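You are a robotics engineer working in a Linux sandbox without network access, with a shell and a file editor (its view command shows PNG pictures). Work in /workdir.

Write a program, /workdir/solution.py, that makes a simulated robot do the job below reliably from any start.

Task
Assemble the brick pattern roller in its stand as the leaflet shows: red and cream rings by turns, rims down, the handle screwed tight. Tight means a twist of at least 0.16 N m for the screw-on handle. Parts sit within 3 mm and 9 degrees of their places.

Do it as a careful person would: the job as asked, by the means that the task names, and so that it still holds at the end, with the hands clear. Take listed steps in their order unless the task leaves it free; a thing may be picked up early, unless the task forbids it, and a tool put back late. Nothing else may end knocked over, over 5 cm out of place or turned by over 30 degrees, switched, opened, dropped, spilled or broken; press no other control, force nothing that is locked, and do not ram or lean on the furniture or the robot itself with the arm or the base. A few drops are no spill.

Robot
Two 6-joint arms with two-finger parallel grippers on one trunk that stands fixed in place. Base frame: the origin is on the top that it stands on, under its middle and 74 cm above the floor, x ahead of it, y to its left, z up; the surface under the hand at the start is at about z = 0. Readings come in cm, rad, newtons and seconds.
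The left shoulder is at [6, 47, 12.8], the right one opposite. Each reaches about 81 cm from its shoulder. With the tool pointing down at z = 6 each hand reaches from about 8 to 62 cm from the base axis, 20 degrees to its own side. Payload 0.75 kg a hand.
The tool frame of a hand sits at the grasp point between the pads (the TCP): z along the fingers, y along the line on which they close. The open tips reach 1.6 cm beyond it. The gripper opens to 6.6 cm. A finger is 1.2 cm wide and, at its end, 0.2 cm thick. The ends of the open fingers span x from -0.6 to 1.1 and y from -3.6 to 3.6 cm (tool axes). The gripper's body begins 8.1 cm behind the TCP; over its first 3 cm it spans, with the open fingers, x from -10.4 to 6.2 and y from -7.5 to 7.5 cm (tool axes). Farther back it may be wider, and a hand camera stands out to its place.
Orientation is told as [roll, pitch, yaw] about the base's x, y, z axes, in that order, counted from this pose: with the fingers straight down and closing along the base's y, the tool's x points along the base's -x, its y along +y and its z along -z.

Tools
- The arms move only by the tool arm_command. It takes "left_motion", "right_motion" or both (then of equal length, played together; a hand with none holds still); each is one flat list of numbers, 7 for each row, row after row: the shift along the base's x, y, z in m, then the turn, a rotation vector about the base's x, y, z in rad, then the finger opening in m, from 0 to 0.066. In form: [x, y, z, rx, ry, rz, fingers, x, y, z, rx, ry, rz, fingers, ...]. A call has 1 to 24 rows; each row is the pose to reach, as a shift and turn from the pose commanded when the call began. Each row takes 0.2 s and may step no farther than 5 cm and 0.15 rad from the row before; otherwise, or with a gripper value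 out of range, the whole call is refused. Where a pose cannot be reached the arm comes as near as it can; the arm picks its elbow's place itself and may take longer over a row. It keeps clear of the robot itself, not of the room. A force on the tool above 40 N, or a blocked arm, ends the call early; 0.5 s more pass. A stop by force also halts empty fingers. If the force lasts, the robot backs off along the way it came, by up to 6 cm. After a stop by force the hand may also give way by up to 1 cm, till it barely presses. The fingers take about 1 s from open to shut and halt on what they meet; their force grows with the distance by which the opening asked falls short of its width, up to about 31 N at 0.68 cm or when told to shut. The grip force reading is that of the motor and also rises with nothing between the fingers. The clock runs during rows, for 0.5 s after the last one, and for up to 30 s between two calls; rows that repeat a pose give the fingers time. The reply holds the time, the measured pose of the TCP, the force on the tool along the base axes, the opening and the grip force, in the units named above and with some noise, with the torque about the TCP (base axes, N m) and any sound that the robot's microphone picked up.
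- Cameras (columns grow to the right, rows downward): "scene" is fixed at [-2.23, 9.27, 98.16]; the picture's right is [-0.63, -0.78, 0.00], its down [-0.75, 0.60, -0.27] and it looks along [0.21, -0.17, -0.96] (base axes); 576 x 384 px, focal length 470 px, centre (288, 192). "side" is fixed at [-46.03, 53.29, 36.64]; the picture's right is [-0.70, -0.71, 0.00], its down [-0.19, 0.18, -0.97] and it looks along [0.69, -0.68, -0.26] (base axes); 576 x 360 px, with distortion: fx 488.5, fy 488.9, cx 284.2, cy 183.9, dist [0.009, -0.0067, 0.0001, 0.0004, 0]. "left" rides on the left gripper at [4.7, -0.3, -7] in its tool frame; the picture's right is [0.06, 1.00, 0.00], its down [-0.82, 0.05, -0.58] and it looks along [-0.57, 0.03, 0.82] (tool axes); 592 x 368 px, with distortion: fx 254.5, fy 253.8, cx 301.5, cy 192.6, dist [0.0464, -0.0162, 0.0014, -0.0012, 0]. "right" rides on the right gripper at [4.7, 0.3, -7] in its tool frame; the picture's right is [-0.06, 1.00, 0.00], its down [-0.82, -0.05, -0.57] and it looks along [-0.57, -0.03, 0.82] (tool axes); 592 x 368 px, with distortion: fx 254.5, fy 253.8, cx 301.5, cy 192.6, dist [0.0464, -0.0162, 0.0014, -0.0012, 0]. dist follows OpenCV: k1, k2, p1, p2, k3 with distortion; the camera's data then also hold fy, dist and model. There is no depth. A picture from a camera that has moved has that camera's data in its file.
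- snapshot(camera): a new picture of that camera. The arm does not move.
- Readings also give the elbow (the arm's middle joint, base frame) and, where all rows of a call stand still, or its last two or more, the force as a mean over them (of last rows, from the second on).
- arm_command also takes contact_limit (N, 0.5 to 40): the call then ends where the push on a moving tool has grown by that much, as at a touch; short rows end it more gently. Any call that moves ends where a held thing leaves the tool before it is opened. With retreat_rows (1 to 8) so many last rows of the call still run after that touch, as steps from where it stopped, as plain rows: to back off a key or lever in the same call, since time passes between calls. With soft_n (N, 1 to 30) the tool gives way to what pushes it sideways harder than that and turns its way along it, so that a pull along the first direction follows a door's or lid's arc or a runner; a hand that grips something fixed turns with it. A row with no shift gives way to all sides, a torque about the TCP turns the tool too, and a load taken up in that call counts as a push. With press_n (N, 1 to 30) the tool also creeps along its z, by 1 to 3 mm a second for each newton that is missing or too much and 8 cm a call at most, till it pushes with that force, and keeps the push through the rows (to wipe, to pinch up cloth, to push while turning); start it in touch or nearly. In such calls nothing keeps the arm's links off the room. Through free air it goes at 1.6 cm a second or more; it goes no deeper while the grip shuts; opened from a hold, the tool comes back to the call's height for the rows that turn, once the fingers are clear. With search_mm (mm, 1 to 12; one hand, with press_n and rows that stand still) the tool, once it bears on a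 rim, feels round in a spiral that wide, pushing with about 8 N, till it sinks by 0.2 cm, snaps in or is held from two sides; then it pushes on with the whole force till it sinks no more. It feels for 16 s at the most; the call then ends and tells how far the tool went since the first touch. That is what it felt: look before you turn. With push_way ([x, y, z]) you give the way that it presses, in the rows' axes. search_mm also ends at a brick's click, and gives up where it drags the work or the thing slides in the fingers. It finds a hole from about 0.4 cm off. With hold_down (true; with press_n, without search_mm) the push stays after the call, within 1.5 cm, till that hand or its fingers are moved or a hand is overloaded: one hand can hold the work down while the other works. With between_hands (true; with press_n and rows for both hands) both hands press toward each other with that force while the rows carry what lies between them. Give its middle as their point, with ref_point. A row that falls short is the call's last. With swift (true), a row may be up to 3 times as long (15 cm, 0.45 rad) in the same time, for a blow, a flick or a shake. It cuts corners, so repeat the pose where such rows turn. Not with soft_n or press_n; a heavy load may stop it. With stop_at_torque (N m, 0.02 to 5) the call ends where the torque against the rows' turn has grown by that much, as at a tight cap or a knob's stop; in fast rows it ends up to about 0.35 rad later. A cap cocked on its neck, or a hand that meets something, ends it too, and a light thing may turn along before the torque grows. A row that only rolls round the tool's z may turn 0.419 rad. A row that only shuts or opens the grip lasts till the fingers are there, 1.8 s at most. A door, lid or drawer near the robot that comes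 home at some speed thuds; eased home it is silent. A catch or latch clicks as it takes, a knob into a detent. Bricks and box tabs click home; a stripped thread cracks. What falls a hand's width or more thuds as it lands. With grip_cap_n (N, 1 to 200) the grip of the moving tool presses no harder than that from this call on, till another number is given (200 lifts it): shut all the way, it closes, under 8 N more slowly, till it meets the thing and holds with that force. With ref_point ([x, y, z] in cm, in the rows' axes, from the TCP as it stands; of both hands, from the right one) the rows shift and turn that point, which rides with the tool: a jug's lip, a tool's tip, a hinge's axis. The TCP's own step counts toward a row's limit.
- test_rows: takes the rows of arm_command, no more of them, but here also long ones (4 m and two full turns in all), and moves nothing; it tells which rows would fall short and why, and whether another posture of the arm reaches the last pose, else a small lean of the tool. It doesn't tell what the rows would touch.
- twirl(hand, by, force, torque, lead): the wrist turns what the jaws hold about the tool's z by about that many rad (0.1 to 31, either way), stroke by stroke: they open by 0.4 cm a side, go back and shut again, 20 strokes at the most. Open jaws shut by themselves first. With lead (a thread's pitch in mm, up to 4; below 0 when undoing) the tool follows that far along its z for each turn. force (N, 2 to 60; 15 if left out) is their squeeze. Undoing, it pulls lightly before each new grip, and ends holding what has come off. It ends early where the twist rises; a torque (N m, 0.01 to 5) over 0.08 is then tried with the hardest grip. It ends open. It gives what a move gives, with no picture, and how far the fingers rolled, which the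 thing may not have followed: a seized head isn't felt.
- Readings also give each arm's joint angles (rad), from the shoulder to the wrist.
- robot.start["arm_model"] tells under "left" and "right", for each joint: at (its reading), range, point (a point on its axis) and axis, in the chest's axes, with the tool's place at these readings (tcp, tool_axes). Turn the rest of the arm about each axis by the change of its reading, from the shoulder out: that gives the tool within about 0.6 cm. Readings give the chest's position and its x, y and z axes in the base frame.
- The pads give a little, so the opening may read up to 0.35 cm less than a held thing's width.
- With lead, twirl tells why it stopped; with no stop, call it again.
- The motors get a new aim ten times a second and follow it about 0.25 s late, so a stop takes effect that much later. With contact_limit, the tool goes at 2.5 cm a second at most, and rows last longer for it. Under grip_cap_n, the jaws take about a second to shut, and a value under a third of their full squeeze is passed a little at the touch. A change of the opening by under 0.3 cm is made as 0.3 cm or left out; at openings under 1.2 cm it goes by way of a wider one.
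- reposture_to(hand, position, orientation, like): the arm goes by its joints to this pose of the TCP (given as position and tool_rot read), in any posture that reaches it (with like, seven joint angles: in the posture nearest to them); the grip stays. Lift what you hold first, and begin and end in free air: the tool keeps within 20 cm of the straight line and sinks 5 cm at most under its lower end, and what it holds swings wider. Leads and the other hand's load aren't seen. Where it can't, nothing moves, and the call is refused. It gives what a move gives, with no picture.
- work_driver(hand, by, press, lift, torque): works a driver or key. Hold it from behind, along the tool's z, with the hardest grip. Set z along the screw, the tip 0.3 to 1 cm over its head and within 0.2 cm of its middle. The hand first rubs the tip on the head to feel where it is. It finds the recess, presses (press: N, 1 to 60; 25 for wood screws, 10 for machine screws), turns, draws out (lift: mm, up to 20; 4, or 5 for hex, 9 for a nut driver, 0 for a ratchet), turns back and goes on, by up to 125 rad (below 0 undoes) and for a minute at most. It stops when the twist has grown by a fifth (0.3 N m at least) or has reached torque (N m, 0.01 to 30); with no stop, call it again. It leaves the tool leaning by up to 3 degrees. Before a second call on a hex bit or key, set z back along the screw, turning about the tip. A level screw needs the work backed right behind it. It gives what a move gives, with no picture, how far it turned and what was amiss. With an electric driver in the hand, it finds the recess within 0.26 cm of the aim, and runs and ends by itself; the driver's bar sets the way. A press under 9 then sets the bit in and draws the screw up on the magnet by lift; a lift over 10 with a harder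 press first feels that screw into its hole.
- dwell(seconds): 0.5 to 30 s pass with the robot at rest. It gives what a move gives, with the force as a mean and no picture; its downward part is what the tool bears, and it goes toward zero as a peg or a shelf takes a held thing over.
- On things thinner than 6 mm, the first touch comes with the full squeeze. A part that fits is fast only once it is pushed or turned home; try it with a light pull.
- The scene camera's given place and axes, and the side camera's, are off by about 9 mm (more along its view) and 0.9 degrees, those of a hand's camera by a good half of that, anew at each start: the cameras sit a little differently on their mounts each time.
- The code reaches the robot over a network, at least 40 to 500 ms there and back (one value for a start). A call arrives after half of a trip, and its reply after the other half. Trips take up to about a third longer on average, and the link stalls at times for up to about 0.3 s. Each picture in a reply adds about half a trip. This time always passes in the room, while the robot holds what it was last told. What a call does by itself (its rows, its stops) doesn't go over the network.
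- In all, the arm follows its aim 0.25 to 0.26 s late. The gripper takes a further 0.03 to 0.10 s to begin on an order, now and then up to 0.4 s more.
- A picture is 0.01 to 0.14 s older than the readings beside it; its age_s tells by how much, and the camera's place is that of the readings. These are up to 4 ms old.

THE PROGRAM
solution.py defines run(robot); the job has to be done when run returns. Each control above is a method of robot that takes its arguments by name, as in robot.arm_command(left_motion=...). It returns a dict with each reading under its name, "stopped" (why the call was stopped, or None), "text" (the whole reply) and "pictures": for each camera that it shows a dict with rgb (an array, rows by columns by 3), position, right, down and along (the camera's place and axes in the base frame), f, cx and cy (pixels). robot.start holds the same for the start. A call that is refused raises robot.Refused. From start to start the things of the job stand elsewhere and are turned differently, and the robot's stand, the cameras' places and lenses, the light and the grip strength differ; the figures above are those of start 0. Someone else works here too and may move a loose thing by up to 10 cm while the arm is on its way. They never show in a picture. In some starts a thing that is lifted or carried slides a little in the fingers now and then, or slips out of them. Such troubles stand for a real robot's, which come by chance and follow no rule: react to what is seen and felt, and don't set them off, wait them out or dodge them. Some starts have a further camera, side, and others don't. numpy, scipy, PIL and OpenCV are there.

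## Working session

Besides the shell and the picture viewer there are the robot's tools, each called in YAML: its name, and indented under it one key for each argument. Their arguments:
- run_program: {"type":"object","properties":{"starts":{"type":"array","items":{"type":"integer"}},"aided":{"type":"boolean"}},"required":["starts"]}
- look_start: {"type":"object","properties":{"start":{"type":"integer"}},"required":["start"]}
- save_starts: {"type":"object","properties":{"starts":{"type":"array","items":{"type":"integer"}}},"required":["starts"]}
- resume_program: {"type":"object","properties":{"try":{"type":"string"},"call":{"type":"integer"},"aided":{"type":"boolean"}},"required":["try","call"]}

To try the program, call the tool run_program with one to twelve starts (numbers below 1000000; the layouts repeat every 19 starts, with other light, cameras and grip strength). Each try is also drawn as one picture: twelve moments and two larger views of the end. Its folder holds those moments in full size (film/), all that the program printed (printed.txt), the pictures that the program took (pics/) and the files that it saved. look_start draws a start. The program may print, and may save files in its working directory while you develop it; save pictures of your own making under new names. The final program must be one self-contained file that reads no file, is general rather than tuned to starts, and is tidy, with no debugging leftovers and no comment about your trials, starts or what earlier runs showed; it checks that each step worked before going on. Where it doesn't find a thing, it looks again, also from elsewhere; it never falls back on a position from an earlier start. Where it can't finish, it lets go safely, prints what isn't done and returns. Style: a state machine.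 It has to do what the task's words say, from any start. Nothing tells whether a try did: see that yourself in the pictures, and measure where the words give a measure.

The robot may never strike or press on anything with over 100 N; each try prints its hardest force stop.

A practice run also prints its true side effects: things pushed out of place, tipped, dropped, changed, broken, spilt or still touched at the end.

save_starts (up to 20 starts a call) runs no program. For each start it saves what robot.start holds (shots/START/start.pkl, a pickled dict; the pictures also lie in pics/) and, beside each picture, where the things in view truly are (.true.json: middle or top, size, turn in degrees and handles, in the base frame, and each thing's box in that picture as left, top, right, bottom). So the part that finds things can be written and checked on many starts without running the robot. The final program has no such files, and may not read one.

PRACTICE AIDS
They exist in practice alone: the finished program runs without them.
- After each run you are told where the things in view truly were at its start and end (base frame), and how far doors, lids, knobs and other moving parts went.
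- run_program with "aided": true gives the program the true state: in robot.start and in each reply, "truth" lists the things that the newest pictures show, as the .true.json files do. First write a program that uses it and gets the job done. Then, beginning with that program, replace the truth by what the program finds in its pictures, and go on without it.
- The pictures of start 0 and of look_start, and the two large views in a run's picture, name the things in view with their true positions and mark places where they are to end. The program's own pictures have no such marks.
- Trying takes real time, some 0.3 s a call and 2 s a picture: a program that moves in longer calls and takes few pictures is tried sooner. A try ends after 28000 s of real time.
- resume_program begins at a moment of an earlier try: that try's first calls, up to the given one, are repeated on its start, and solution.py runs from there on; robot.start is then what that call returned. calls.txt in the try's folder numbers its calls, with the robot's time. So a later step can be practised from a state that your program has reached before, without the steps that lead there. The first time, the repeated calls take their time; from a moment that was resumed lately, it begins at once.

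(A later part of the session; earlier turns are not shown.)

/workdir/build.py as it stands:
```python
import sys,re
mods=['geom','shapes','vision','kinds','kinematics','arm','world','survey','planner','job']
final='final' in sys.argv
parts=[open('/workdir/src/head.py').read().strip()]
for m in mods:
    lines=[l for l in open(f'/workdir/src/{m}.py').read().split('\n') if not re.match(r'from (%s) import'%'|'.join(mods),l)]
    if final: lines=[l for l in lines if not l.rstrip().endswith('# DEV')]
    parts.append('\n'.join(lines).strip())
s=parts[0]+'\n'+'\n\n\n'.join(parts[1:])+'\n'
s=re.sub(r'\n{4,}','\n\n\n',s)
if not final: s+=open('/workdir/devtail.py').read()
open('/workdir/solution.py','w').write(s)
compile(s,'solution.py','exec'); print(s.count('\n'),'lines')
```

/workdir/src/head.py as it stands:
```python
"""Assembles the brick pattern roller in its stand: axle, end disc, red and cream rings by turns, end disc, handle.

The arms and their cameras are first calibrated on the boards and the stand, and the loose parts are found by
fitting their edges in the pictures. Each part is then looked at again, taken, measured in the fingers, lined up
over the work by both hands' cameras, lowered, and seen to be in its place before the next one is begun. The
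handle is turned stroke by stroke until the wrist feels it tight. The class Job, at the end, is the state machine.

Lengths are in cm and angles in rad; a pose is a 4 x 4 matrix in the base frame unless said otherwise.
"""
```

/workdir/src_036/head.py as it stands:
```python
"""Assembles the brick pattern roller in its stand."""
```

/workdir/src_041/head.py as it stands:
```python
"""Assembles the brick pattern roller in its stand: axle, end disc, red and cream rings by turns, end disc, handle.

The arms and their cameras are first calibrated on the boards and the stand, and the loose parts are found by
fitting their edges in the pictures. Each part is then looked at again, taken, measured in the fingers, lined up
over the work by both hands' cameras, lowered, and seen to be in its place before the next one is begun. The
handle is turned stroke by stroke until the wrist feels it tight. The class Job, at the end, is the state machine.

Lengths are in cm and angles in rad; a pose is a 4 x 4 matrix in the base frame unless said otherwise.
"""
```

run_program:
  starts: [28,2005,4000,4001,4002,4003,4004,4005,4006,4007,4008,4009]

```text
start 28: the program ran to its end; ended at 822 s after 601 calls; force stops 0; side effects: none; picture: runs/043_start28/film.png
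truly, at the start (base frame, cm): roller stand middle [27.1, -4.0, 2.5], turned -94.0 degrees; roller axle middle [35.5, -27.5, 8.3], turned -90.0 degrees; end disc middle [21.5, -19.0, 1.3], turned -90.0 degrees; red pattern ring middle [24.8, 21.5, 1.4], turned 28.0 degrees; cream pattern ring middle [29.5, 12.0, 1.4], turned -90.0 degrees; red pattern ring middle [20.7, 13.5, 1.4], turned -177.0 degrees; cream pattern ring middle [41.2, 19.1, 1.4], turned 168.0 degrees; red pattern ring middle [33.9, 26.5, 1.2], turned 163.0 degrees; cream pattern ring middle [38.0, 12.0, 1.4], turned -90.0 degrees; end disc middle [35.5, -19.0, 1.3], turned -90.0 degrees; screw-on handle middle [21.5, -28.0, 3.6], turned -90.0 degrees; ring parts board middle [29.5, 16.5, 0.4], turned -90.0 degrees; axle parts board middle [29.5, -23.5, 1.9], turned -90.0 degrees; roller leaflet middle [58.3, -3.0, 13.3], turned -90.0 degrees
truly, at the end (base frame, cm): roller stand middle [27.1, -3.9, 2.5], turned -94.0 degrees; roller axle middle [27.1, -4.0, 9.1], turned -6.0 degrees; end disc middle [27.1, -4.0, 15.1], turned 81.0 degrees; red pattern ring middle [27.1, -3.9, 10.8], turned 82.0 degrees; cream pattern ring middle [27.1, -4.0, 14.1], turned -99.0 degrees; red pattern ring middle [27.1, -4.0, 13.0], turned -98.0 degrees; cream pattern ring middle [27.1, -3.9, 9.7], turned 173.0 degrees; red pattern ring middle [27.1, -3.9, 8.6], turned -7.0 degrees; cream pattern ring middle [27.1, -4.0, 11.9], turned -98.0 degrees; end disc middle [27.1, -3.9, 7.6], turned -97.0 degrees; screw-on handle middle [27.1, -4.0, 18.3], turned -17.0 degrees; axle parts board middle [29.5, -23.5, 1.9], turned -90.0 degrees; ring parts board middle [29.5, 16.5, 0.4], turned -90.0 degrees; sealed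 plaster tub middle [58.5, 56.5, 6.4], turned -75.0 degrees
The roller is assembled, and its handle is tight.

start 2005: the program ran to its end; ended at 1034 s after 714 calls; force stops 0; side effects: none; picture: runs/043_start2005/film.png
truly, at the start (base frame, cm): roller stand middle [16.6, 0.9, 2.5], turned -98.0 degrees; roller axle middle [24.8, -23.2, 8.3], turned -92.0 degrees; end disc middle [11.1, -14.2, 1.3], turned -92.0 degrees; red pattern ring middle [6.0, 24.3, 1.2], turned 78.0 degrees; cream pattern ring middle [19.5, 17.0, 1.4], turned -90.0 degrees; red pattern ring middle [11.0, 17.0, 1.4], turned -90.0 degrees; cream pattern ring middle [27.0, 31.5, 1.2], turned -59.0 degrees; red pattern ring middle [19.5, 26.0, 1.4], turned -90.0 degrees; cream pattern ring middle [29.8, 21.3, 1.4], turned 155.0 degrees; end disc middle [25.1, -14.7, 1.3], turned -92.0 degrees; screw-on handle middle [10.8, -23.2, 3.6], turned -92.0 degrees; roller leaflet middle [47.0, -4.7, 13.3], turned -88.0 degrees; axle parts board middle [19.0, -19.0, 1.9], turned -92.0 degrees; ring parts board middle [19.5, 21.5, 0.4], turned -90.0 degrees; grey trial tile middle [51.0, -36.5, 0.4], turned -99.0 degrees; sealed plaster tub middle [48.5, 61.5, 6.4], turned -75.0 degrees
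truly, at the end (base frame, cm): roller stand middle [16.6, 0.9, 2.5], turned -98.0 degrees; roller axle middle [16.6, 0.9, 9.1], turned -10.0 degrees; end disc middle [16.6, 0.9, 15.1], turned -104.0 degrees; red pattern ring middle [16.6, 0.9, 13.0], turned 77.0 degrees; cream pattern ring middle [16.6, 0.9, 14.1], turned -103.0 degrees; red pattern ring middle [16.6, 0.9, 8.6], turned -101.0 degrees; cream pattern ring middle [16.6, 0.9, 9.7], turned 79.0 degrees; red pattern ring middle [16.6, 0.9, 10.8], turned 78.0 degrees; cream pattern ring middle [16.6, 0.9, 11.9], turned 168.0 degrees; end disc middle [16.6, 0.9, 7.6], turned -100.0 degrees; screw-on handle middle [16.6, 0.9, 18.3], turned -23.0 degrees; ring parts board middle [19.5, 21.5, 0.4], turned -90.0 degrees; axle parts board middle [18.9, -19.0, 1.9], turned -92.0 degrees; sealed plaster tub middle [48.5, 61.5, 6.4], turned -75.0 degrees; grey trial tile middle [51.0, -36.5, 0.4], turned -99.0 degrees; red trial tile middle [51.0, -53.5, 0.4], turned -84.0 degrees
The roller is assembled, and its handle is tight.

start 4000: the program ran to its end; ended at 985 s after 671 calls; force stops 0; side effects: none; picture: runs/043_start4000/film.png
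truly, at the start (base frame, cm): roller stand middle [16.6, 0.9, 2.5], turned -98.0 degrees; roller axle middle [24.8, -23.2, 8.3], turned -92.0 degrees; end disc middle [11.1, -14.2, 1.3], turned -92.0 degrees; red pattern ring middle [6.0, 24.3, 1.2], turned 78.0 degrees; cream pattern ring middle [19.5, 17.0, 1.4], turned -90.0 degrees; red pattern ring middle [11.0, 17.0, 1.4], turned -90.0 degrees; cream pattern ring middle [27.0, 31.5, 1.2], turned -59.0 degrees; red pattern ring middle [19.5, 26.0, 1.4], turned -90.0 degrees; cream pattern ring middle [29.8, 21.3, 1.4], turned 155.0 degrees; end disc middle [25.1, -14.7, 1.3], turned -92.0 degrees; screw-on handle middle [10.8, -23.2, 3.6], turned -92.0 degrees; roller leaflet middle [47.0, -4.7, 13.3], turned -88.0 degrees; axle parts board middle [19.0, -19.0, 1.9], turned -92.0 degrees; sealed plaster tub middle [48.5, 61.5, 6.4], turned -75.0 degrees; ring parts board middle [19.5, 21.5, 0.4], turned -90.0 degrees; grey trial tile middle [51.0, -36.5, 0.4], turned -99.0 degrees
truly, at the end (base frame, cm): roller stand middle [16.6, 0.9, 2.5], turned -98.0 degrees; roller axle middle [16.6, 0.9, 9.1], turned -10.0 degrees; end disc middle [16.6, 0.9, 15.1], turned -104.0 degrees; red pattern ring middle [16.6, 0.9, 13.0], turned 77.0 degrees; cream pattern ring middle [16.6, 0.9, 14.1], turned -103.0 degrees; red pattern ring middle [16.6, 0.9, 8.6], turned -101.0 degrees; cream pattern ring middle [16.6, 0.9, 9.7], turned 79.0 degrees; red pattern ring middle [16.6, 0.9, 10.8], turned -102.0 degrees; cream pattern ring middle [16.6, 0.9, 11.9], turned -102.0 degrees; end disc middle [16.6, 0.9, 7.6], turned -100.0 degrees; screw-on handle middle [16.6, 0.9, 18.3], turned -37.0 degrees; ring parts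 board middle [19.5, 21.5, 0.4], turned -90.0 degrees; axle parts board middle [18.9, -19.0, 1.9], turned -92.0 degrees; sealed plaster tub middle [48.5, 61.5, 6.4], turned -75.0 degrees; grey trial tile middle [51.0, -36.5, 0.4], turned -99.0 degrees; red trial tile middle [51.0, -53.5, 0.4], turned -84.0 degrees
The roller is assembled, and its handle is tight.

start 4001: the program ran to its end; ended at 1129 s after 783 calls; force stops 0; side effects: none; picture: runs/043_start4001/film.png
truly, at the start (base frame, cm): roller stand middle [17.5, -3.8, 2.5], turned -76.0 degrees; roller axle middle [43.1, -32.5, 1.4], turned -98.0 degrees; end disc middle [11.5, -19.0, 1.3], turned -90.0 degrees; red pattern ring middle [10.5, 18.8, 1.4], turned 4.0 degrees; cream pattern ring middle [19.8, 12.3, 1.4], turned -92.0 degrees; red pattern ring middle [11.3, 12.5, 1.4], turned -92.0 degrees; cream pattern ring middle [27.0, 24.8, 1.4], turned 122.0 degrees; red pattern ring middle [18.8, 26.9, 1.2], turned 96.0 degrees; cream pattern ring middle [29.6, 12.2, 1.4], turned 82.0 degrees; end disc middle [25.5, -19.0, 1.3], turned -90.0 degrees; screw-on handle middle [11.5, -28.0, 3.6], turned -90.0 degrees; roller leaflet middle [48.0, -2.9, 13.3], turned -91.0 degrees; ring parts board middle [20.0, 16.8, 0.4], turned -92.0 degrees; axle parts board middle [19.5, -23.5, 1.9], turned -90.0 degrees; grey trial tile middle [51.0, -41.6, 0.4], turned -98.0 degrees
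truly, at the end (base frame, cm): roller stand middle [17.5, -3.8, 2.5], turned -76.0 degrees; roller axle middle [17.5, -3.8, 9.1], turned -168.0 degrees; end disc middle [17.5, -3.7, 7.6], turned -79.0 degrees; red pattern ring middle [17.5, -3.7, 13.0], turned 9.0 degrees; cream pattern ring middle [17.5, -3.8, 14.1], turned -81.0 degrees; red pattern ring middle [17.5, -3.8, 10.8], turned -80.0 degrees; cream pattern ring middle [17.5, -3.8, 9.7], turned 100.0 degrees; red pattern ring middle [17.5, -3.7, 8.6], turned -169.0 degrees; cream pattern ring middle [17.5, -3.8, 11.9], turned 100.0 degrees; end disc middle [17.5, -3.8, 15.1], turned -82.0 degrees; screw-on handle middle [17.5, -3.8, 18.3], turned 74.0 degrees; axle parts board middle [19.6, -23.4, 1.9], turned -90.0 degrees; sealed plaster tub middle [48.5, 56.5, 6.4], turned -75.0 degrees; ring parts board middle [20.0, 16.8, 0.4], turned -92.0 degrees; grey trial tile middle [51.8, -41.9, 0.4], turned -105.0 degrees; red trial tile middle [51.0, -58.5, 0.4], turned -84.0 degrees
The roller is assembled, and its handle is tight.

start 4002: the program ran to its end; ended at 1055 s after 615 calls; force stops 0; side effects: none; picture: runs/043_start4002/film.png
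truly, at the start (base frame, cm): roller stand middle [23.0, -9.5, 2.5], turned -80.0 degrees; roller axle middle [43.8, -29.1, 5.5], turned 177.0 degrees; end disc middle [16.5, -24.0, 1.3], turned -90.0 degrees; red pattern ring middle [16.0, 16.0, 1.4], turned -90.0 degrees; cream pattern ring middle [24.5, 7.0, 1.4], turned -90.0 degrees; red pattern ring middle [15.0, 9.1, 1.4], turned 134.0 degrees; cream pattern ring middle [32.4, 18.0, 1.4], turned -59.0 degrees; red pattern ring middle [24.5, 16.0, 1.4], turned -90.0 degrees; cream pattern ring middle [35.6, 9.1, 1.4], turned 65.0 degrees; end disc middle [30.5, -24.0, 1.3], turned -90.0 degrees; screw-on handle middle [16.5, -33.0, 3.6], turned -90.0 degrees; axle parts board middle [24.5, -28.5, 1.9], turned -90.0 degrees; roller leaflet middle [52.4, -7.9, 13.3], turned -86.0 degrees; ring parts board middle [24.5, 11.5, 0.4], turned -90.0 degrees; grey trial tile middle [56.0, -46.5, 0.4], turned -99.0 degrees
truly, at the end (base frame, cm): roller stand middle [23.0, -9.5, 2.5], turned -80.0 degrees; roller axle middle [23.0, -9.5, 9.1], turned -81.0 degrees; end disc middle [23.0, -9.5, 15.1], turned -175.0 degrees; red pattern ring middle [23.0, -9.5, 10.8], turned -83.0 degrees; cream pattern ring middle [23.0, -9.5, 9.7], turned -172.0 degrees; red pattern ring middle [23.0, -9.5, 13.0], turned -174.0 degrees; cream pattern ring middle [23.0, -9.5, 14.1], turned 6.0 degrees; red pattern ring middle [23.0, -9.5, 8.6], turned -81.0 degrees; cream pattern ring middle [23.0, -9.5, 11.9], turned 97.0 degrees; end disc middle [23.0, -9.5, 7.6], turned 8.0 degrees; screw-on handle middle [23.0, -9.5, 18.3], turned -18.0 degrees; axle parts board middle [24.5, -28.5, 1.9], turned -90.0 degrees; sealed plaster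 tub middle [53.5, 51.5, 6.4], turned -75.0 degrees; ring parts board middle [24.7, 11.3, 0.4], turned -90.0 degrees; grey trial tile middle [56.0, -46.5, 0.4], turned -99.0 degrees
The roller is assembled, and its handle is tight.

start 4003: the program ran to its end; ended at 914 s after 653 calls; force stops 0; side effects: none; picture: runs/043_start4003/film.png
truly, at the start (base frame, cm): roller stand middle [18.2, -4.8, 2.5], turned -92.0 degrees; roller axle middle [44.1, -30.4, 1.3], turned -79.0 degrees; end disc middle [11.5, -19.0, 1.3], turned -90.0 degrees; red pattern ring middle [11.0, 21.0, 1.4], turned -90.0 degrees; cream pattern ring middle [24.2, 12.4, 1.4], turned -25.0 degrees; red pattern ring middle [11.8, 14.4, 1.4], turned 22.0 degrees; cream pattern ring middle [31.1, 22.9, 1.4], turned -55.0 degrees; red pattern ring middle [22.0, 24.9, 1.4], turned -26.0 degrees; cream pattern ring middle [33.0, 12.3, 1.2], turned 74.0 degrees; end disc middle [25.5, -19.0, 1.3], turned -90.0 degrees; screw-on handle middle [11.5, -28.0, 3.6], turned -90.0 degrees; roller leaflet middle [48.5, -4.7, 13.3], turned -89.0 degrees; axle parts board middle [19.5, -23.5, 1.9], turned -90.0 degrees; ring parts board middle [19.5, 16.5, 0.4], turned -90.0 degrees; grey trial tile middle [51.0, -41.5, 0.4], turned -99.0 degrees
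truly, at the end (base frame, cm): roller stand middle [18.2, -4.8, 2.5], turned -92.0 degrees; roller axle middle [18.2, -4.8, 9.1], turned 86.0 degrees; end disc middle [18.2, -4.8, 15.1], turned -98.0 degrees; red pattern ring middle [18.2, -4.8, 13.0], turned -7.0 degrees; cream pattern ring middle [18.2, -4.8, 14.1], turned -8.0 degrees; red pattern ring middle [18.3, -4.8, 10.8], turned 83.0 degrees; cream pattern ring middle [18.2, -4.8, 11.9], turned -7.0 degrees; red pattern ring middle [18.2, -4.8, 8.6], turned -6.0 degrees; cream pattern ring middle [18.2, -4.8, 9.7], turned -96.0 degrees; end disc middle [18.3, -4.8, 7.6], turned 175.0 degrees; screw-on handle middle [18.2, -4.8, 18.3], turned -29.0 degrees; axle parts board middle [19.5, -23.5, 1.9], turned -90.0 degrees; sealed plaster tub middle [48.5, 56.5, 6.4], turned -75.0 degrees; grey trial tile middle [51.0, -41.5, 0.4], turned -99.0 degrees; ring parts board middle [19.5, 16.5, 0.4], turned -90.0 degrees; red trial tile middle [51.0, -58.5, 0.4], turned -84.0 degrees
The roller is assembled, and its handle is tight.

start 4004: the program ran to its end; ended at 1032 s after 658 calls; force stops 0; side effects: none; picture: runs/043_start4004/film.png
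truly, at the start (base frame, cm): roller stand middle [16.1, -3.0, 2.5], turned -99.0 degrees; roller axle middle [24.9, -27.9, 8.3], turned -88.0 degrees; end disc middle [10.6, -19.8, 1.3], turned -88.0 degrees; red pattern ring middle [13.6, 20.6, 1.4], turned -77.0 degrees; cream pattern ring middle [19.8, 13.2, 1.4], turned -92.0 degrees; red pattern ring middle [11.3, 13.6, 1.4], turned -92.0 degrees; cream pattern ring middle [28.6, 21.9, 1.4], turned -92.0 degrees; red pattern ring middle [20.6, 20.0, 1.4], turned -178.0 degrees; cream pattern ring middle [32.7, 14.0, 1.4], turned 65.0 degrees; end disc middle [32.5, -23.5, 1.1], turned -83.0 degrees; screw-on handle middle [10.9, -28.8, 3.6], turned -88.0 degrees; ring parts board middle [19.9, 17.7, 0.4], turned -92.0 degrees; roller leaflet middle [47.5, -4.1, 13.3], turned -89.0 degrees; axle parts board middle [18.8, -24.1, 1.9], turned -88.0 degrees; grey trial tile middle [51.0, -41.5, 0.4], turned -99.0 degrees
truly, at the end (base frame, cm): roller stand middle [16.1, -3.0, 2.5], turned -99.0 degrees; roller axle middle [16.1, -3.0, 9.1], turned -11.0 degrees; end disc middle [16.1, -3.0, 15.1], turned -106.0 degrees; red pattern ring middle [16.1, -3.0, 10.8], turned -103.0 degrees; cream pattern ring middle [16.1, -3.0, 14.1], turned -105.0 degrees; red pattern ring middle [16.1, -3.0, 13.0], turned -104.0 degrees; cream pattern ring middle [16.1, -3.0, 11.9], turned -104.0 degrees; red pattern ring middle [16.1, -3.0, 8.6], turned 167.0 degrees; cream pattern ring middle [16.1, -3.0, 9.7], turned 167.0 degrees; end disc middle [16.1, -3.0, 7.6], turned 78.0 degrees; screw-on handle middle [16.1, -3.0, 18.3], turned -26.0 degrees; axle parts board middle [18.6, -24.1, 1.9], turned -88.0 degrees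; sealed plaster tub middle [48.5, 56.5, 6.4], turned -75.0 degrees; ring parts board middle [19.9, 17.7, 0.4], turned -92.0 degrees; grey trial tile middle [51.0, -41.5, 0.4], turned -99.0 degrees; red trial tile middle [51.0, -58.5, 0.4], turned -84.0 degrees
The roller is assembled, and its handle is tight.

start 4005: the program ran to its end; ended at 1072 s after 742 calls; force stops 0; side effects: none; picture: runs/043_start4005/film.png
truly, at the start (base frame, cm): roller stand middle [15.6, -0.6, 2.5], turned -92.0 degrees; roller axle middle [38.4, -19.6, 5.8], turned -87.0 degrees; end disc middle [10.8, -14.8, 1.3], turned -88.0 degrees; red pattern ring middle [9.4, 24.2, 1.4], turned 136.0 degrees; cream pattern ring middle [22.4, 17.9, 1.4], turned -15.0 degrees; red pattern ring middle [11.0, 17.0, 1.4], turned -90.0 degrees; cream pattern ring middle [24.7, 28.8, 1.4], turned -70.0 degrees; red pattern ring middle [17.8, 27.6, 1.4], turned 100.0 degrees; cream pattern ring middle [30.8, 21.3, 1.4], turned 103.0 degrees; end disc middle [24.8, -14.3, 1.3], turned -88.0 degrees; screw-on handle middle [11.1, -23.8, 3.6], turned -88.0 degrees; roller leaflet middle [47.4, 0.3, 13.3], turned -89.0 degrees; ring parts board middle [19.5, 21.5, 0.4], turned -90.0 degrees; axle parts board middle [18.9, -19.0, 1.9], turned -88.0 degrees; grey trial tile middle [51.0, -36.5, 0.4], turned -99.0 degrees; sealed plaster tub middle [48.5, 61.5, 6.4], turned -75.0 degrees
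truly, at the end (base frame, cm): roller stand middle [15.6, -0.6, 2.5], turned -92.0 degrees; roller axle middle [15.6, -0.6, 9.1], turned 86.0 degrees; end disc middle [15.6, -0.6, 15.1], turned -99.0 degrees; red pattern ring middle [15.6, -0.6, 13.0], turned 173.0 degrees; cream pattern ring middle [15.6, -0.6, 14.1], turned -8.0 degrees; red pattern ring middle [15.6, -0.6, 10.8], turned -6.0 degrees; cream pattern ring middle [15.6, -0.6, 9.7], turned -96.0 degrees; red pattern ring middle [15.7, -0.6, 8.6], turned 85.0 degrees; cream pattern ring middle [15.6, -0.6, 11.9], turned -97.0 degrees; end disc middle [15.7, -0.6, 7.6], turned 174.0 degrees; screw-on handle middle [15.6, -0.6, 18.3], turned -23.0 degrees; ring parts board middle [19.5, 21.5, 0.4], turned -90.0 degrees; axle parts board middle [18.9, -19.0, 1.9], turned -88.0 degrees; sealed plaster tub middle [48.5, 61.5, 6.4], turned -75.0 degrees; grey trial tile middle [51.0, -36.5, 0.4], turned -99.0 degrees; red trial tile middle [51.0, -53.5, 0.4], turned -84.0 degrees
The roller is assembled, and its handle is tight.

start 4006: the program ran to its end; ended at 1058 s after 747 calls; force stops 0; side effects: none; picture: runs/043_start4006/film.png
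truly, at the start (base frame, cm): roller stand middle [15.6, 2.0, 2.5], turned -83.0 degrees; roller axle middle [32.9, -38.9, 1.3], turned 2.0 degrees; end disc middle [11.5, -14.0, 1.3], turned -90.0 degrees; red pattern ring middle [11.0, 26.0, 1.4], turned -90.0 degrees; cream pattern ring middle [21.2, 16.9, 1.4], turned 8.0 degrees; red pattern ring middle [9.4, 19.1, 1.4], turned -141.0 degrees; cream pattern ring middle [29.6, 26.5, 1.4], turned 24.0 degrees; red pattern ring middle [18.8, 28.5, 1.4], turned 17.0 degrees; cream pattern ring middle [31.4, 18.5, 1.4], turned 166.0 degrees; end disc middle [25.5, -14.0, 1.3], turned -90.0 degrees; screw-on handle middle [11.5, -23.0, 3.6], turned -90.0 degrees; roller leaflet middle [46.5, 6.8, 13.3], turned -93.0 degrees; ring parts board middle [19.5, 21.5, 0.4], turned -90.0 degrees; axle parts board middle [19.5, -18.5, 1.9], turned -90.0 degrees; sealed plaster tub middle [48.5, 61.5, 6.4], turned -75.0 degrees; grey trial tile middle [51.0, -36.5, 0.4], turned -99.0 degrees
truly, at the end (base frame, cm): roller stand middle [15.6, 2.0, 2.5], turned -83.0 degrees; roller axle middle [15.6, 2.0, 9.1], turned -175.0 degrees; end disc middle [15.6, 2.0, 15.1], turned -89.0 degrees; red pattern ring middle [15.6, 2.0, 10.8], turned -87.0 degrees; cream pattern ring middle [15.6, 2.0, 11.9], turned 2.0 degrees; red pattern ring middle [15.6, 2.0, 13.0], turned -178.0 degrees; cream pattern ring middle [15.6, 2.0, 9.7], turned -177.0 degrees; red pattern ring middle [15.6, 2.0, 8.6], turned 3.0 degrees; cream pattern ring middle [15.6, 2.0, 14.1], turned -179.0 degrees; end disc middle [15.6, 2.0, 7.6], turned -176.0 degrees; screw-on handle middle [15.6, 2.0, 18.3], turned -37.0 degrees; ring parts board middle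 [19.3, 21.6, 0.4], turned -90.0 degrees; axle parts board middle [19.5, -18.5, 1.9], turned -90.0 degrees; sealed plaster tub middle [48.5, 61.5, 6.4], turned -75.0 degrees; grey trial tile middle [51.0, -36.5, 0.4], turned -99.0 degrees; red trial tile middle [51.0, -53.5, 0.4], turned -84.0 degrees
The roller is assembled, and its handle is tight.

start 4007: the program ran to its end; ended at 943 s after 682 calls; force stops 0; side effects: none; picture: runs/043_start4007/film.png
truly, at the start (base frame, cm): roller stand middle [17.4, -4.2, 2.5], turned -95.0 degrees; roller axle middle [38.6, -19.4, 6.1], turned -2.0 degrees; end disc middle [11.5, -19.0, 1.3], turned -90.0 degrees; red pattern ring middle [5.8, 22.2, 1.2], turned 100.0 degrees; cream pattern ring middle [20.9, 16.0, 1.4], turned 114.0 degrees; red pattern ring middle [10.8, 13.9, 1.4], turned 39.0 degrees; cream pattern ring middle [27.6, 25.4, 1.4], turned 99.0 degrees; red pattern ring middle [20.2, 27.1, 1.1], turned 60.0 degrees; cream pattern ring middle [28.0, 12.0, 1.4], turned -90.0 degrees; end disc middle [25.5, -19.0, 1.3], turned -90.0 degrees; screw-on handle middle [11.5, -28.0, 3.6], turned -90.0 degrees; roller leaflet middle [47.7, -9.3, 13.3], turned -91.0 degrees; ring parts board middle [19.5, 16.5, 0.4], turned -90.0 degrees; axle parts board middle [19.5, -23.5, 1.9], turned -90.0 degrees; grey trial tile middle [51.0, -41.5, 0.4], turned -99.0 degrees
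truly, at the end (base frame, cm): roller stand middle [17.4, -4.2, 2.5], turned -95.0 degrees; roller axle middle [17.4, -4.2, 9.1], turned 173.0 degrees; end disc middle [17.4, -4.2, 15.1], turned -101.0 degrees; red pattern ring middle [17.4, -4.2, 13.0], turned 170.0 degrees; cream pattern ring middle [17.4, -4.2, 14.1], turned 170.0 degrees; red pattern ring middle [17.4, -4.2, 10.8], turned 81.0 degrees; cream pattern ring middle [17.4, -4.2, 9.7], turned 81.0 degrees; red pattern ring middle [17.4, -4.2, 8.6], turned 171.0 degrees; cream pattern ring middle [17.4, -4.2, 11.9], turned -100.0 degrees; end disc middle [17.4, -4.2, 7.6], turned 172.0 degrees; screw-on handle middle [17.4, -4.2, 18.3], turned 75.0 degrees; axle parts board middle [19.5, -23.5, 1.9], turned -90.0 degrees; sealed plaster tub middle [48.5, 56.5, 6.4], turned -75.0 degrees; ring parts board middle [19.5, 16.5, 0.4], turned -90.0 degrees; grey trial tile middle [51.0, -41.5, 0.4], turned -99.0 degrees; red trial tile middle [51.0, -58.5, 0.4], turned -84.0 degrees
The roller is assembled, and its handle is tight.

start 4008: the program ran to its end; ended at 953 s after 642 calls; force stops 0; side effects: none; picture: runs/043_start4008/film.png
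truly, at the start (base frame, cm): roller stand middle [16.7, 2.2, 2.5], turned -89.0 degrees; roller axle middle [25.5, -22.5, 8.3], turned -90.0 degrees; end disc middle [33.3, -13.3, 1.1], turned 0.0 degrees; red pattern ring middle [7.4, 25.9, 1.4], turned -180.0 degrees; cream pattern ring middle [23.0, 20.3, 1.4], turned -40.0 degrees; red pattern ring middle [11.0, 17.0, 1.4], turned -90.0 degrees; cream pattern ring middle [27.0, 31.3, 1.3], turned 71.0 degrees; red pattern ring middle [19.3, 28.8, 1.4], turned 72.0 degrees; cream pattern ring middle [32.4, 16.9, 1.4], turned 176.0 degrees; end disc middle [25.5, -14.0, 1.3], turned -90.0 degrees; screw-on handle middle [11.5, -23.0, 3.6], turned -90.0 degrees; roller leaflet middle [47.9, 0.0, 13.3], turned -88.0 degrees; axle parts board middle [19.5, -18.5, 1.9], turned -90.0 degrees; ring parts board middle [19.5, 21.5, 0.4], turned -90.0 degrees; grey trial tile middle [51.0, -36.5, 0.4], turned -99.0 degrees
truly, at the end (base frame, cm): roller stand middle [16.7, 2.2, 2.5], turned -89.0 degrees; roller axle middle [16.7, 2.2, 9.1], turned -1.0 degrees; end disc middle [16.7, 2.2, 7.7], turned 179.0 degrees; red pattern ring middle [16.7, 2.2, 10.8], turned 178.0 degrees; cream pattern ring middle [16.7, 2.2, 11.9], turned -93.0 degrees; red pattern ring middle [16.7, 2.2, 13.0], turned -94.0 degrees; cream pattern ring middle [16.7, 2.2, 9.7], turned 178.0 degrees; red pattern ring middle [16.7, 2.2, 8.6], turned 89.0 degrees; cream pattern ring middle [16.7, 2.2, 14.1], turned 176.0 degrees; end disc middle [16.7, 2.2, 15.1], turned -95.0 degrees; screw-on handle middle [16.7, 2.2, 18.3], turned -31.0 degrees; ring parts board middle [19.5, 21.5, 0.4], turned -90.0 degrees; axle parts board middle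 [19.5, -18.6, 1.9], turned -90.0 degrees; sealed plaster tub middle [48.5, 61.5, 6.4], turned -75.0 degrees; grey trial tile middle [51.0, -36.5, 0.4], turned -99.0 degrees; red trial tile middle [51.0, -53.5, 0.4], turned -84.0 degrees
The roller is assembled, and its handle is tight.

start 4009: the program ran to its end; ended at 989 s after 669 calls; force stops 0; side effects: none; picture: runs/043_start4009/film.png
truly, at the start (base frame, cm): roller stand middle [17.3, -2.1, 2.5], turned -89.0 degrees; roller axle middle [25.5, -27.5, 8.3], turned -90.0 degrees; end disc middle [11.5, -19.0, 1.3], turned -90.0 degrees; red pattern ring middle [11.0, 21.0, 1.4], turned -90.0 degrees; cream pattern ring middle [17.7, 12.0, 1.4], turned 1.0 degrees; red pattern ring middle [8.7, 13.3, 1.4], turned 76.0 degrees; cream pattern ring middle [28.0, 21.0, 1.4], turned -90.0 degrees; red pattern ring middle [20.9, 24.8, 1.4], turned -85.0 degrees; cream pattern ring middle [26.3, 12.9, 1.4], turned -59.0 degrees; end disc middle [25.5, -19.0, 1.3], turned -90.0 degrees; screw-on handle middle [11.5, -28.0, 3.6], turned -90.0 degrees; roller leaflet middle [46.6, -9.7, 13.3], turned -89.0 degrees; ring parts board middle [19.5, 16.5, 0.4], turned -90.0 degrees; axle parts board middle [19.5, -23.5, 1.9], turned -90.0 degrees; grey trial tile middle [51.0, -41.5, 0.4], turned -99.0 degrees
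truly, at the end (base frame, cm): roller stand middle [17.3, -2.1, 2.5], turned -89.0 degrees; roller axle middle [17.3, -2.1, 9.1], turned -1.0 degrees; end disc middle [17.3, -2.1, 15.1], turned -94.0 degrees; red pattern ring middle [17.3, -2.1, 13.0], turned -3.0 degrees; cream pattern ring middle [17.3, -2.1, 11.9], turned -3.0 degrees; red pattern ring middle [17.3, -2.1, 10.8], turned 88.0 degrees; cream pattern ring middle [17.3, -2.1, 9.7], turned -92.0 degrees; red pattern ring middle [17.3, -2.2, 8.6], turned -92.0 degrees; cream pattern ring middle [17.3, -2.1, 14.1], turned -4.0 degrees; end disc middle [17.3, -2.2, 7.6], turned 179.0 degrees; screw-on handle middle [17.3, -2.1, 18.3], turned -6.0 degrees; axle parts board middle [19.4, -23.6, 1.9], turned -90.0 degrees; sealed plaster tub middle [48.5, 56.5, 6.4], turned -75.0 degrees; grey trial tile middle [51.0, -41.5, 0.4], turned -99.0 degrees; ring parts board middle [19.5, 16.5, 0.4], turned -90.0 degrees; red trial tile middle [51.0, -58.5, 0.4], turned -84.0 degrees
The roller is assembled, and its handle is tight.
```

```bash
cd /workdir && ls && ls src && wc -l src/* solution.py && cat build.py && python s.py 043 | grep -v low: | cut -c1-220 | head -150
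```

```text
__pycache__
build.py
cal_an.py
cal_an2.py
cal_run.py
calib_dev.py
col.py
dev.py
devtail.py
dims.py
e.py
ed.py
f.py
fing.py
fing2.py
g.py
g2.py
hdim.py
ih.py
kin.py
l.sh
lo.py
m.py
mm.py
models_dev.py
mont.py
off.py
ov.py
pics
probe_an.py
probe_an2.py
ringdim.py
runs
s.py
shots
solution.py
src
src_031
src_036
src_041
src_bak5
start0
stunt_off.py
t1.py
t10.py
t11.py
t12.py
t13.py
t14.py
t15.py
t16.py
t17.py
t18.py
t19.py
t2.py
t20.py
t21.py
t22.py
t3.py
t4.py
t5.py
t6.py
t7.py
t8.py
t9.py
t_fing.py
t_scene.py
t_scene2.py
v
__pycache__
arm.py
geom.py
head.py
job.py
kinds.py
kinematics.py
planner.py
shapes.py
survey.py
vision.py
world.py
      0 src/__pycache__
    227 src/arm.py
    124 src/geom.py
      9 src/head.py
    601 src/job.py
     59 src/kinds.py
     56 src/kinematics.py
    121 src/planner.py
    118 src/shapes.py
    267 src/survey.py
    210 src/vision.py
    165 src/world.py
   2044 solution.py
   4001 totalwc: src/__pycache__: Is a directory
```

```bash
cd /workdir && cat build.py && python s.py 043 | grep -v low: | cut -c1-220 | head -150
```

```text
import sys,re
mods=['geom','shapes','vision','kinds','kinematics','arm','world','survey','planner','job']
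final='final' in sys.argv
parts=[open('/workdir/src/head.py').read().strip()]
for m in mods:
    lines=[l for l in open(f'/workdir/src/{m}.py').read().split('\n') if not re.match(r'from (%s) import'%'|'.join(mods),l)]
    if final: lines=[l for l in lines if not l.rstrip().endswith('# DEV')]
    parts.append('\n'.join(lines).strip())
s=parts[0]+'\n'+'\n\n\n'.join(parts[1:])+'\n'
s=re.sub(r'\n{4,}','\n\n\n',s)
if not final: s+=open('/workdir/devtail.py').read()
open('/workdir/solution.py','w').write(s)
compile(s,'solution.py','exec'); print(s.count('\n'),'lines')
== 043_start2005 1034 real time 880 cpu 78 mem 242
   301 the red ring is not as it was seen -> look_round
   1019 stroke 0.32 turns 5.67 True twist 0.364 rise 0.309 [-0.02 141
== 043_start28 822 real time 772 cpu 65 mem 236
   805 stroke 1.99 turns 5.67 True twist 0.387 rise 0.340 [ 0.024 138
== 043_start4000 985 real time 857 cpu 63 mem 236
   969 stroke 0.06 turns 5.67 True twist 0.397 rise 0.326 [-0.021 140
== 043_start4001 1129 real time 973 cpu 140 mem 301
   170 the axle lay awkwardly -> set_down
   193   stopped in row 6 (right hand): the held thing left the tool; the commanded pose is now the measured one
   196 the axle slipped out of the fingers -> look_round
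   293 the axle lay awkwardly -> set_down
   540 the cream ring is not as it was seen -> look_round
   1114 stroke 1.27 turns 5.66 True twist 0.383 rise 0.342 [-0.02 141
== 043_start4002 1055 real time 881 cpu 72 mem 236
   536 the cream ring did not go on -> carry
   1037 stroke 1.74 turns 5.66 True twist 0.365 rise 0.320 [-0.00 142
== 043_start4003 914 real time 829 cpu 83 mem 237
   103 the axle lay awkwardly -> set_down
   899 stroke 1.79 turns 5.66 True twist 0.364 rise 0.318 [ 0.014 141
== 043_start4004 1032 real time 889 cpu 66 mem 236
   1016 stroke 0.81 turns 5.67 True twist 0.401 rise 0.370 [ 0.08 145
== 043_start4005 1072 real time 908 cpu 69 mem 236
   150 the axle did not go on -> carry
   196 the axle is not to be seen in its socket -> carry
   1057 stroke 1.37 turns 5.69 True twist 0.392 rise 0.340 [ 0.04 140
== 043_start4006 1058 real time 905 cpu 66 mem 236
   4   right OOR: row 3 (row 3: the arm is stretched; short by 1.1 cm and 0.017 rad)
   142 the axle did not go on -> carry
   169 the axle did not go on -> carry
   192 the axle did not go on -> carry
   1042 stroke 0.06 turns 5.67 True twist 0.381 rise 0.318 [ 0.00 140
== 043_start4007 943 real time 824 cpu 69 mem 236
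   145 the axle did not go on -> carry
   929 stroke 1.27 turns 5.65 True twist 0.354 rise 0.309 [ 0.071 141
== 043_start4008 953 real time 847 cpu 64 mem 236
   938 stroke 1.47 turns 5.64 True twist 0.404 rise 0.342 [ 0.092 141
== 043_start4009 989 real time 860 cpu 68 mem 236
   968 stroke 1.16 turns 5.65 True twist 0.353 rise 0.314 [ 0.007 138
```

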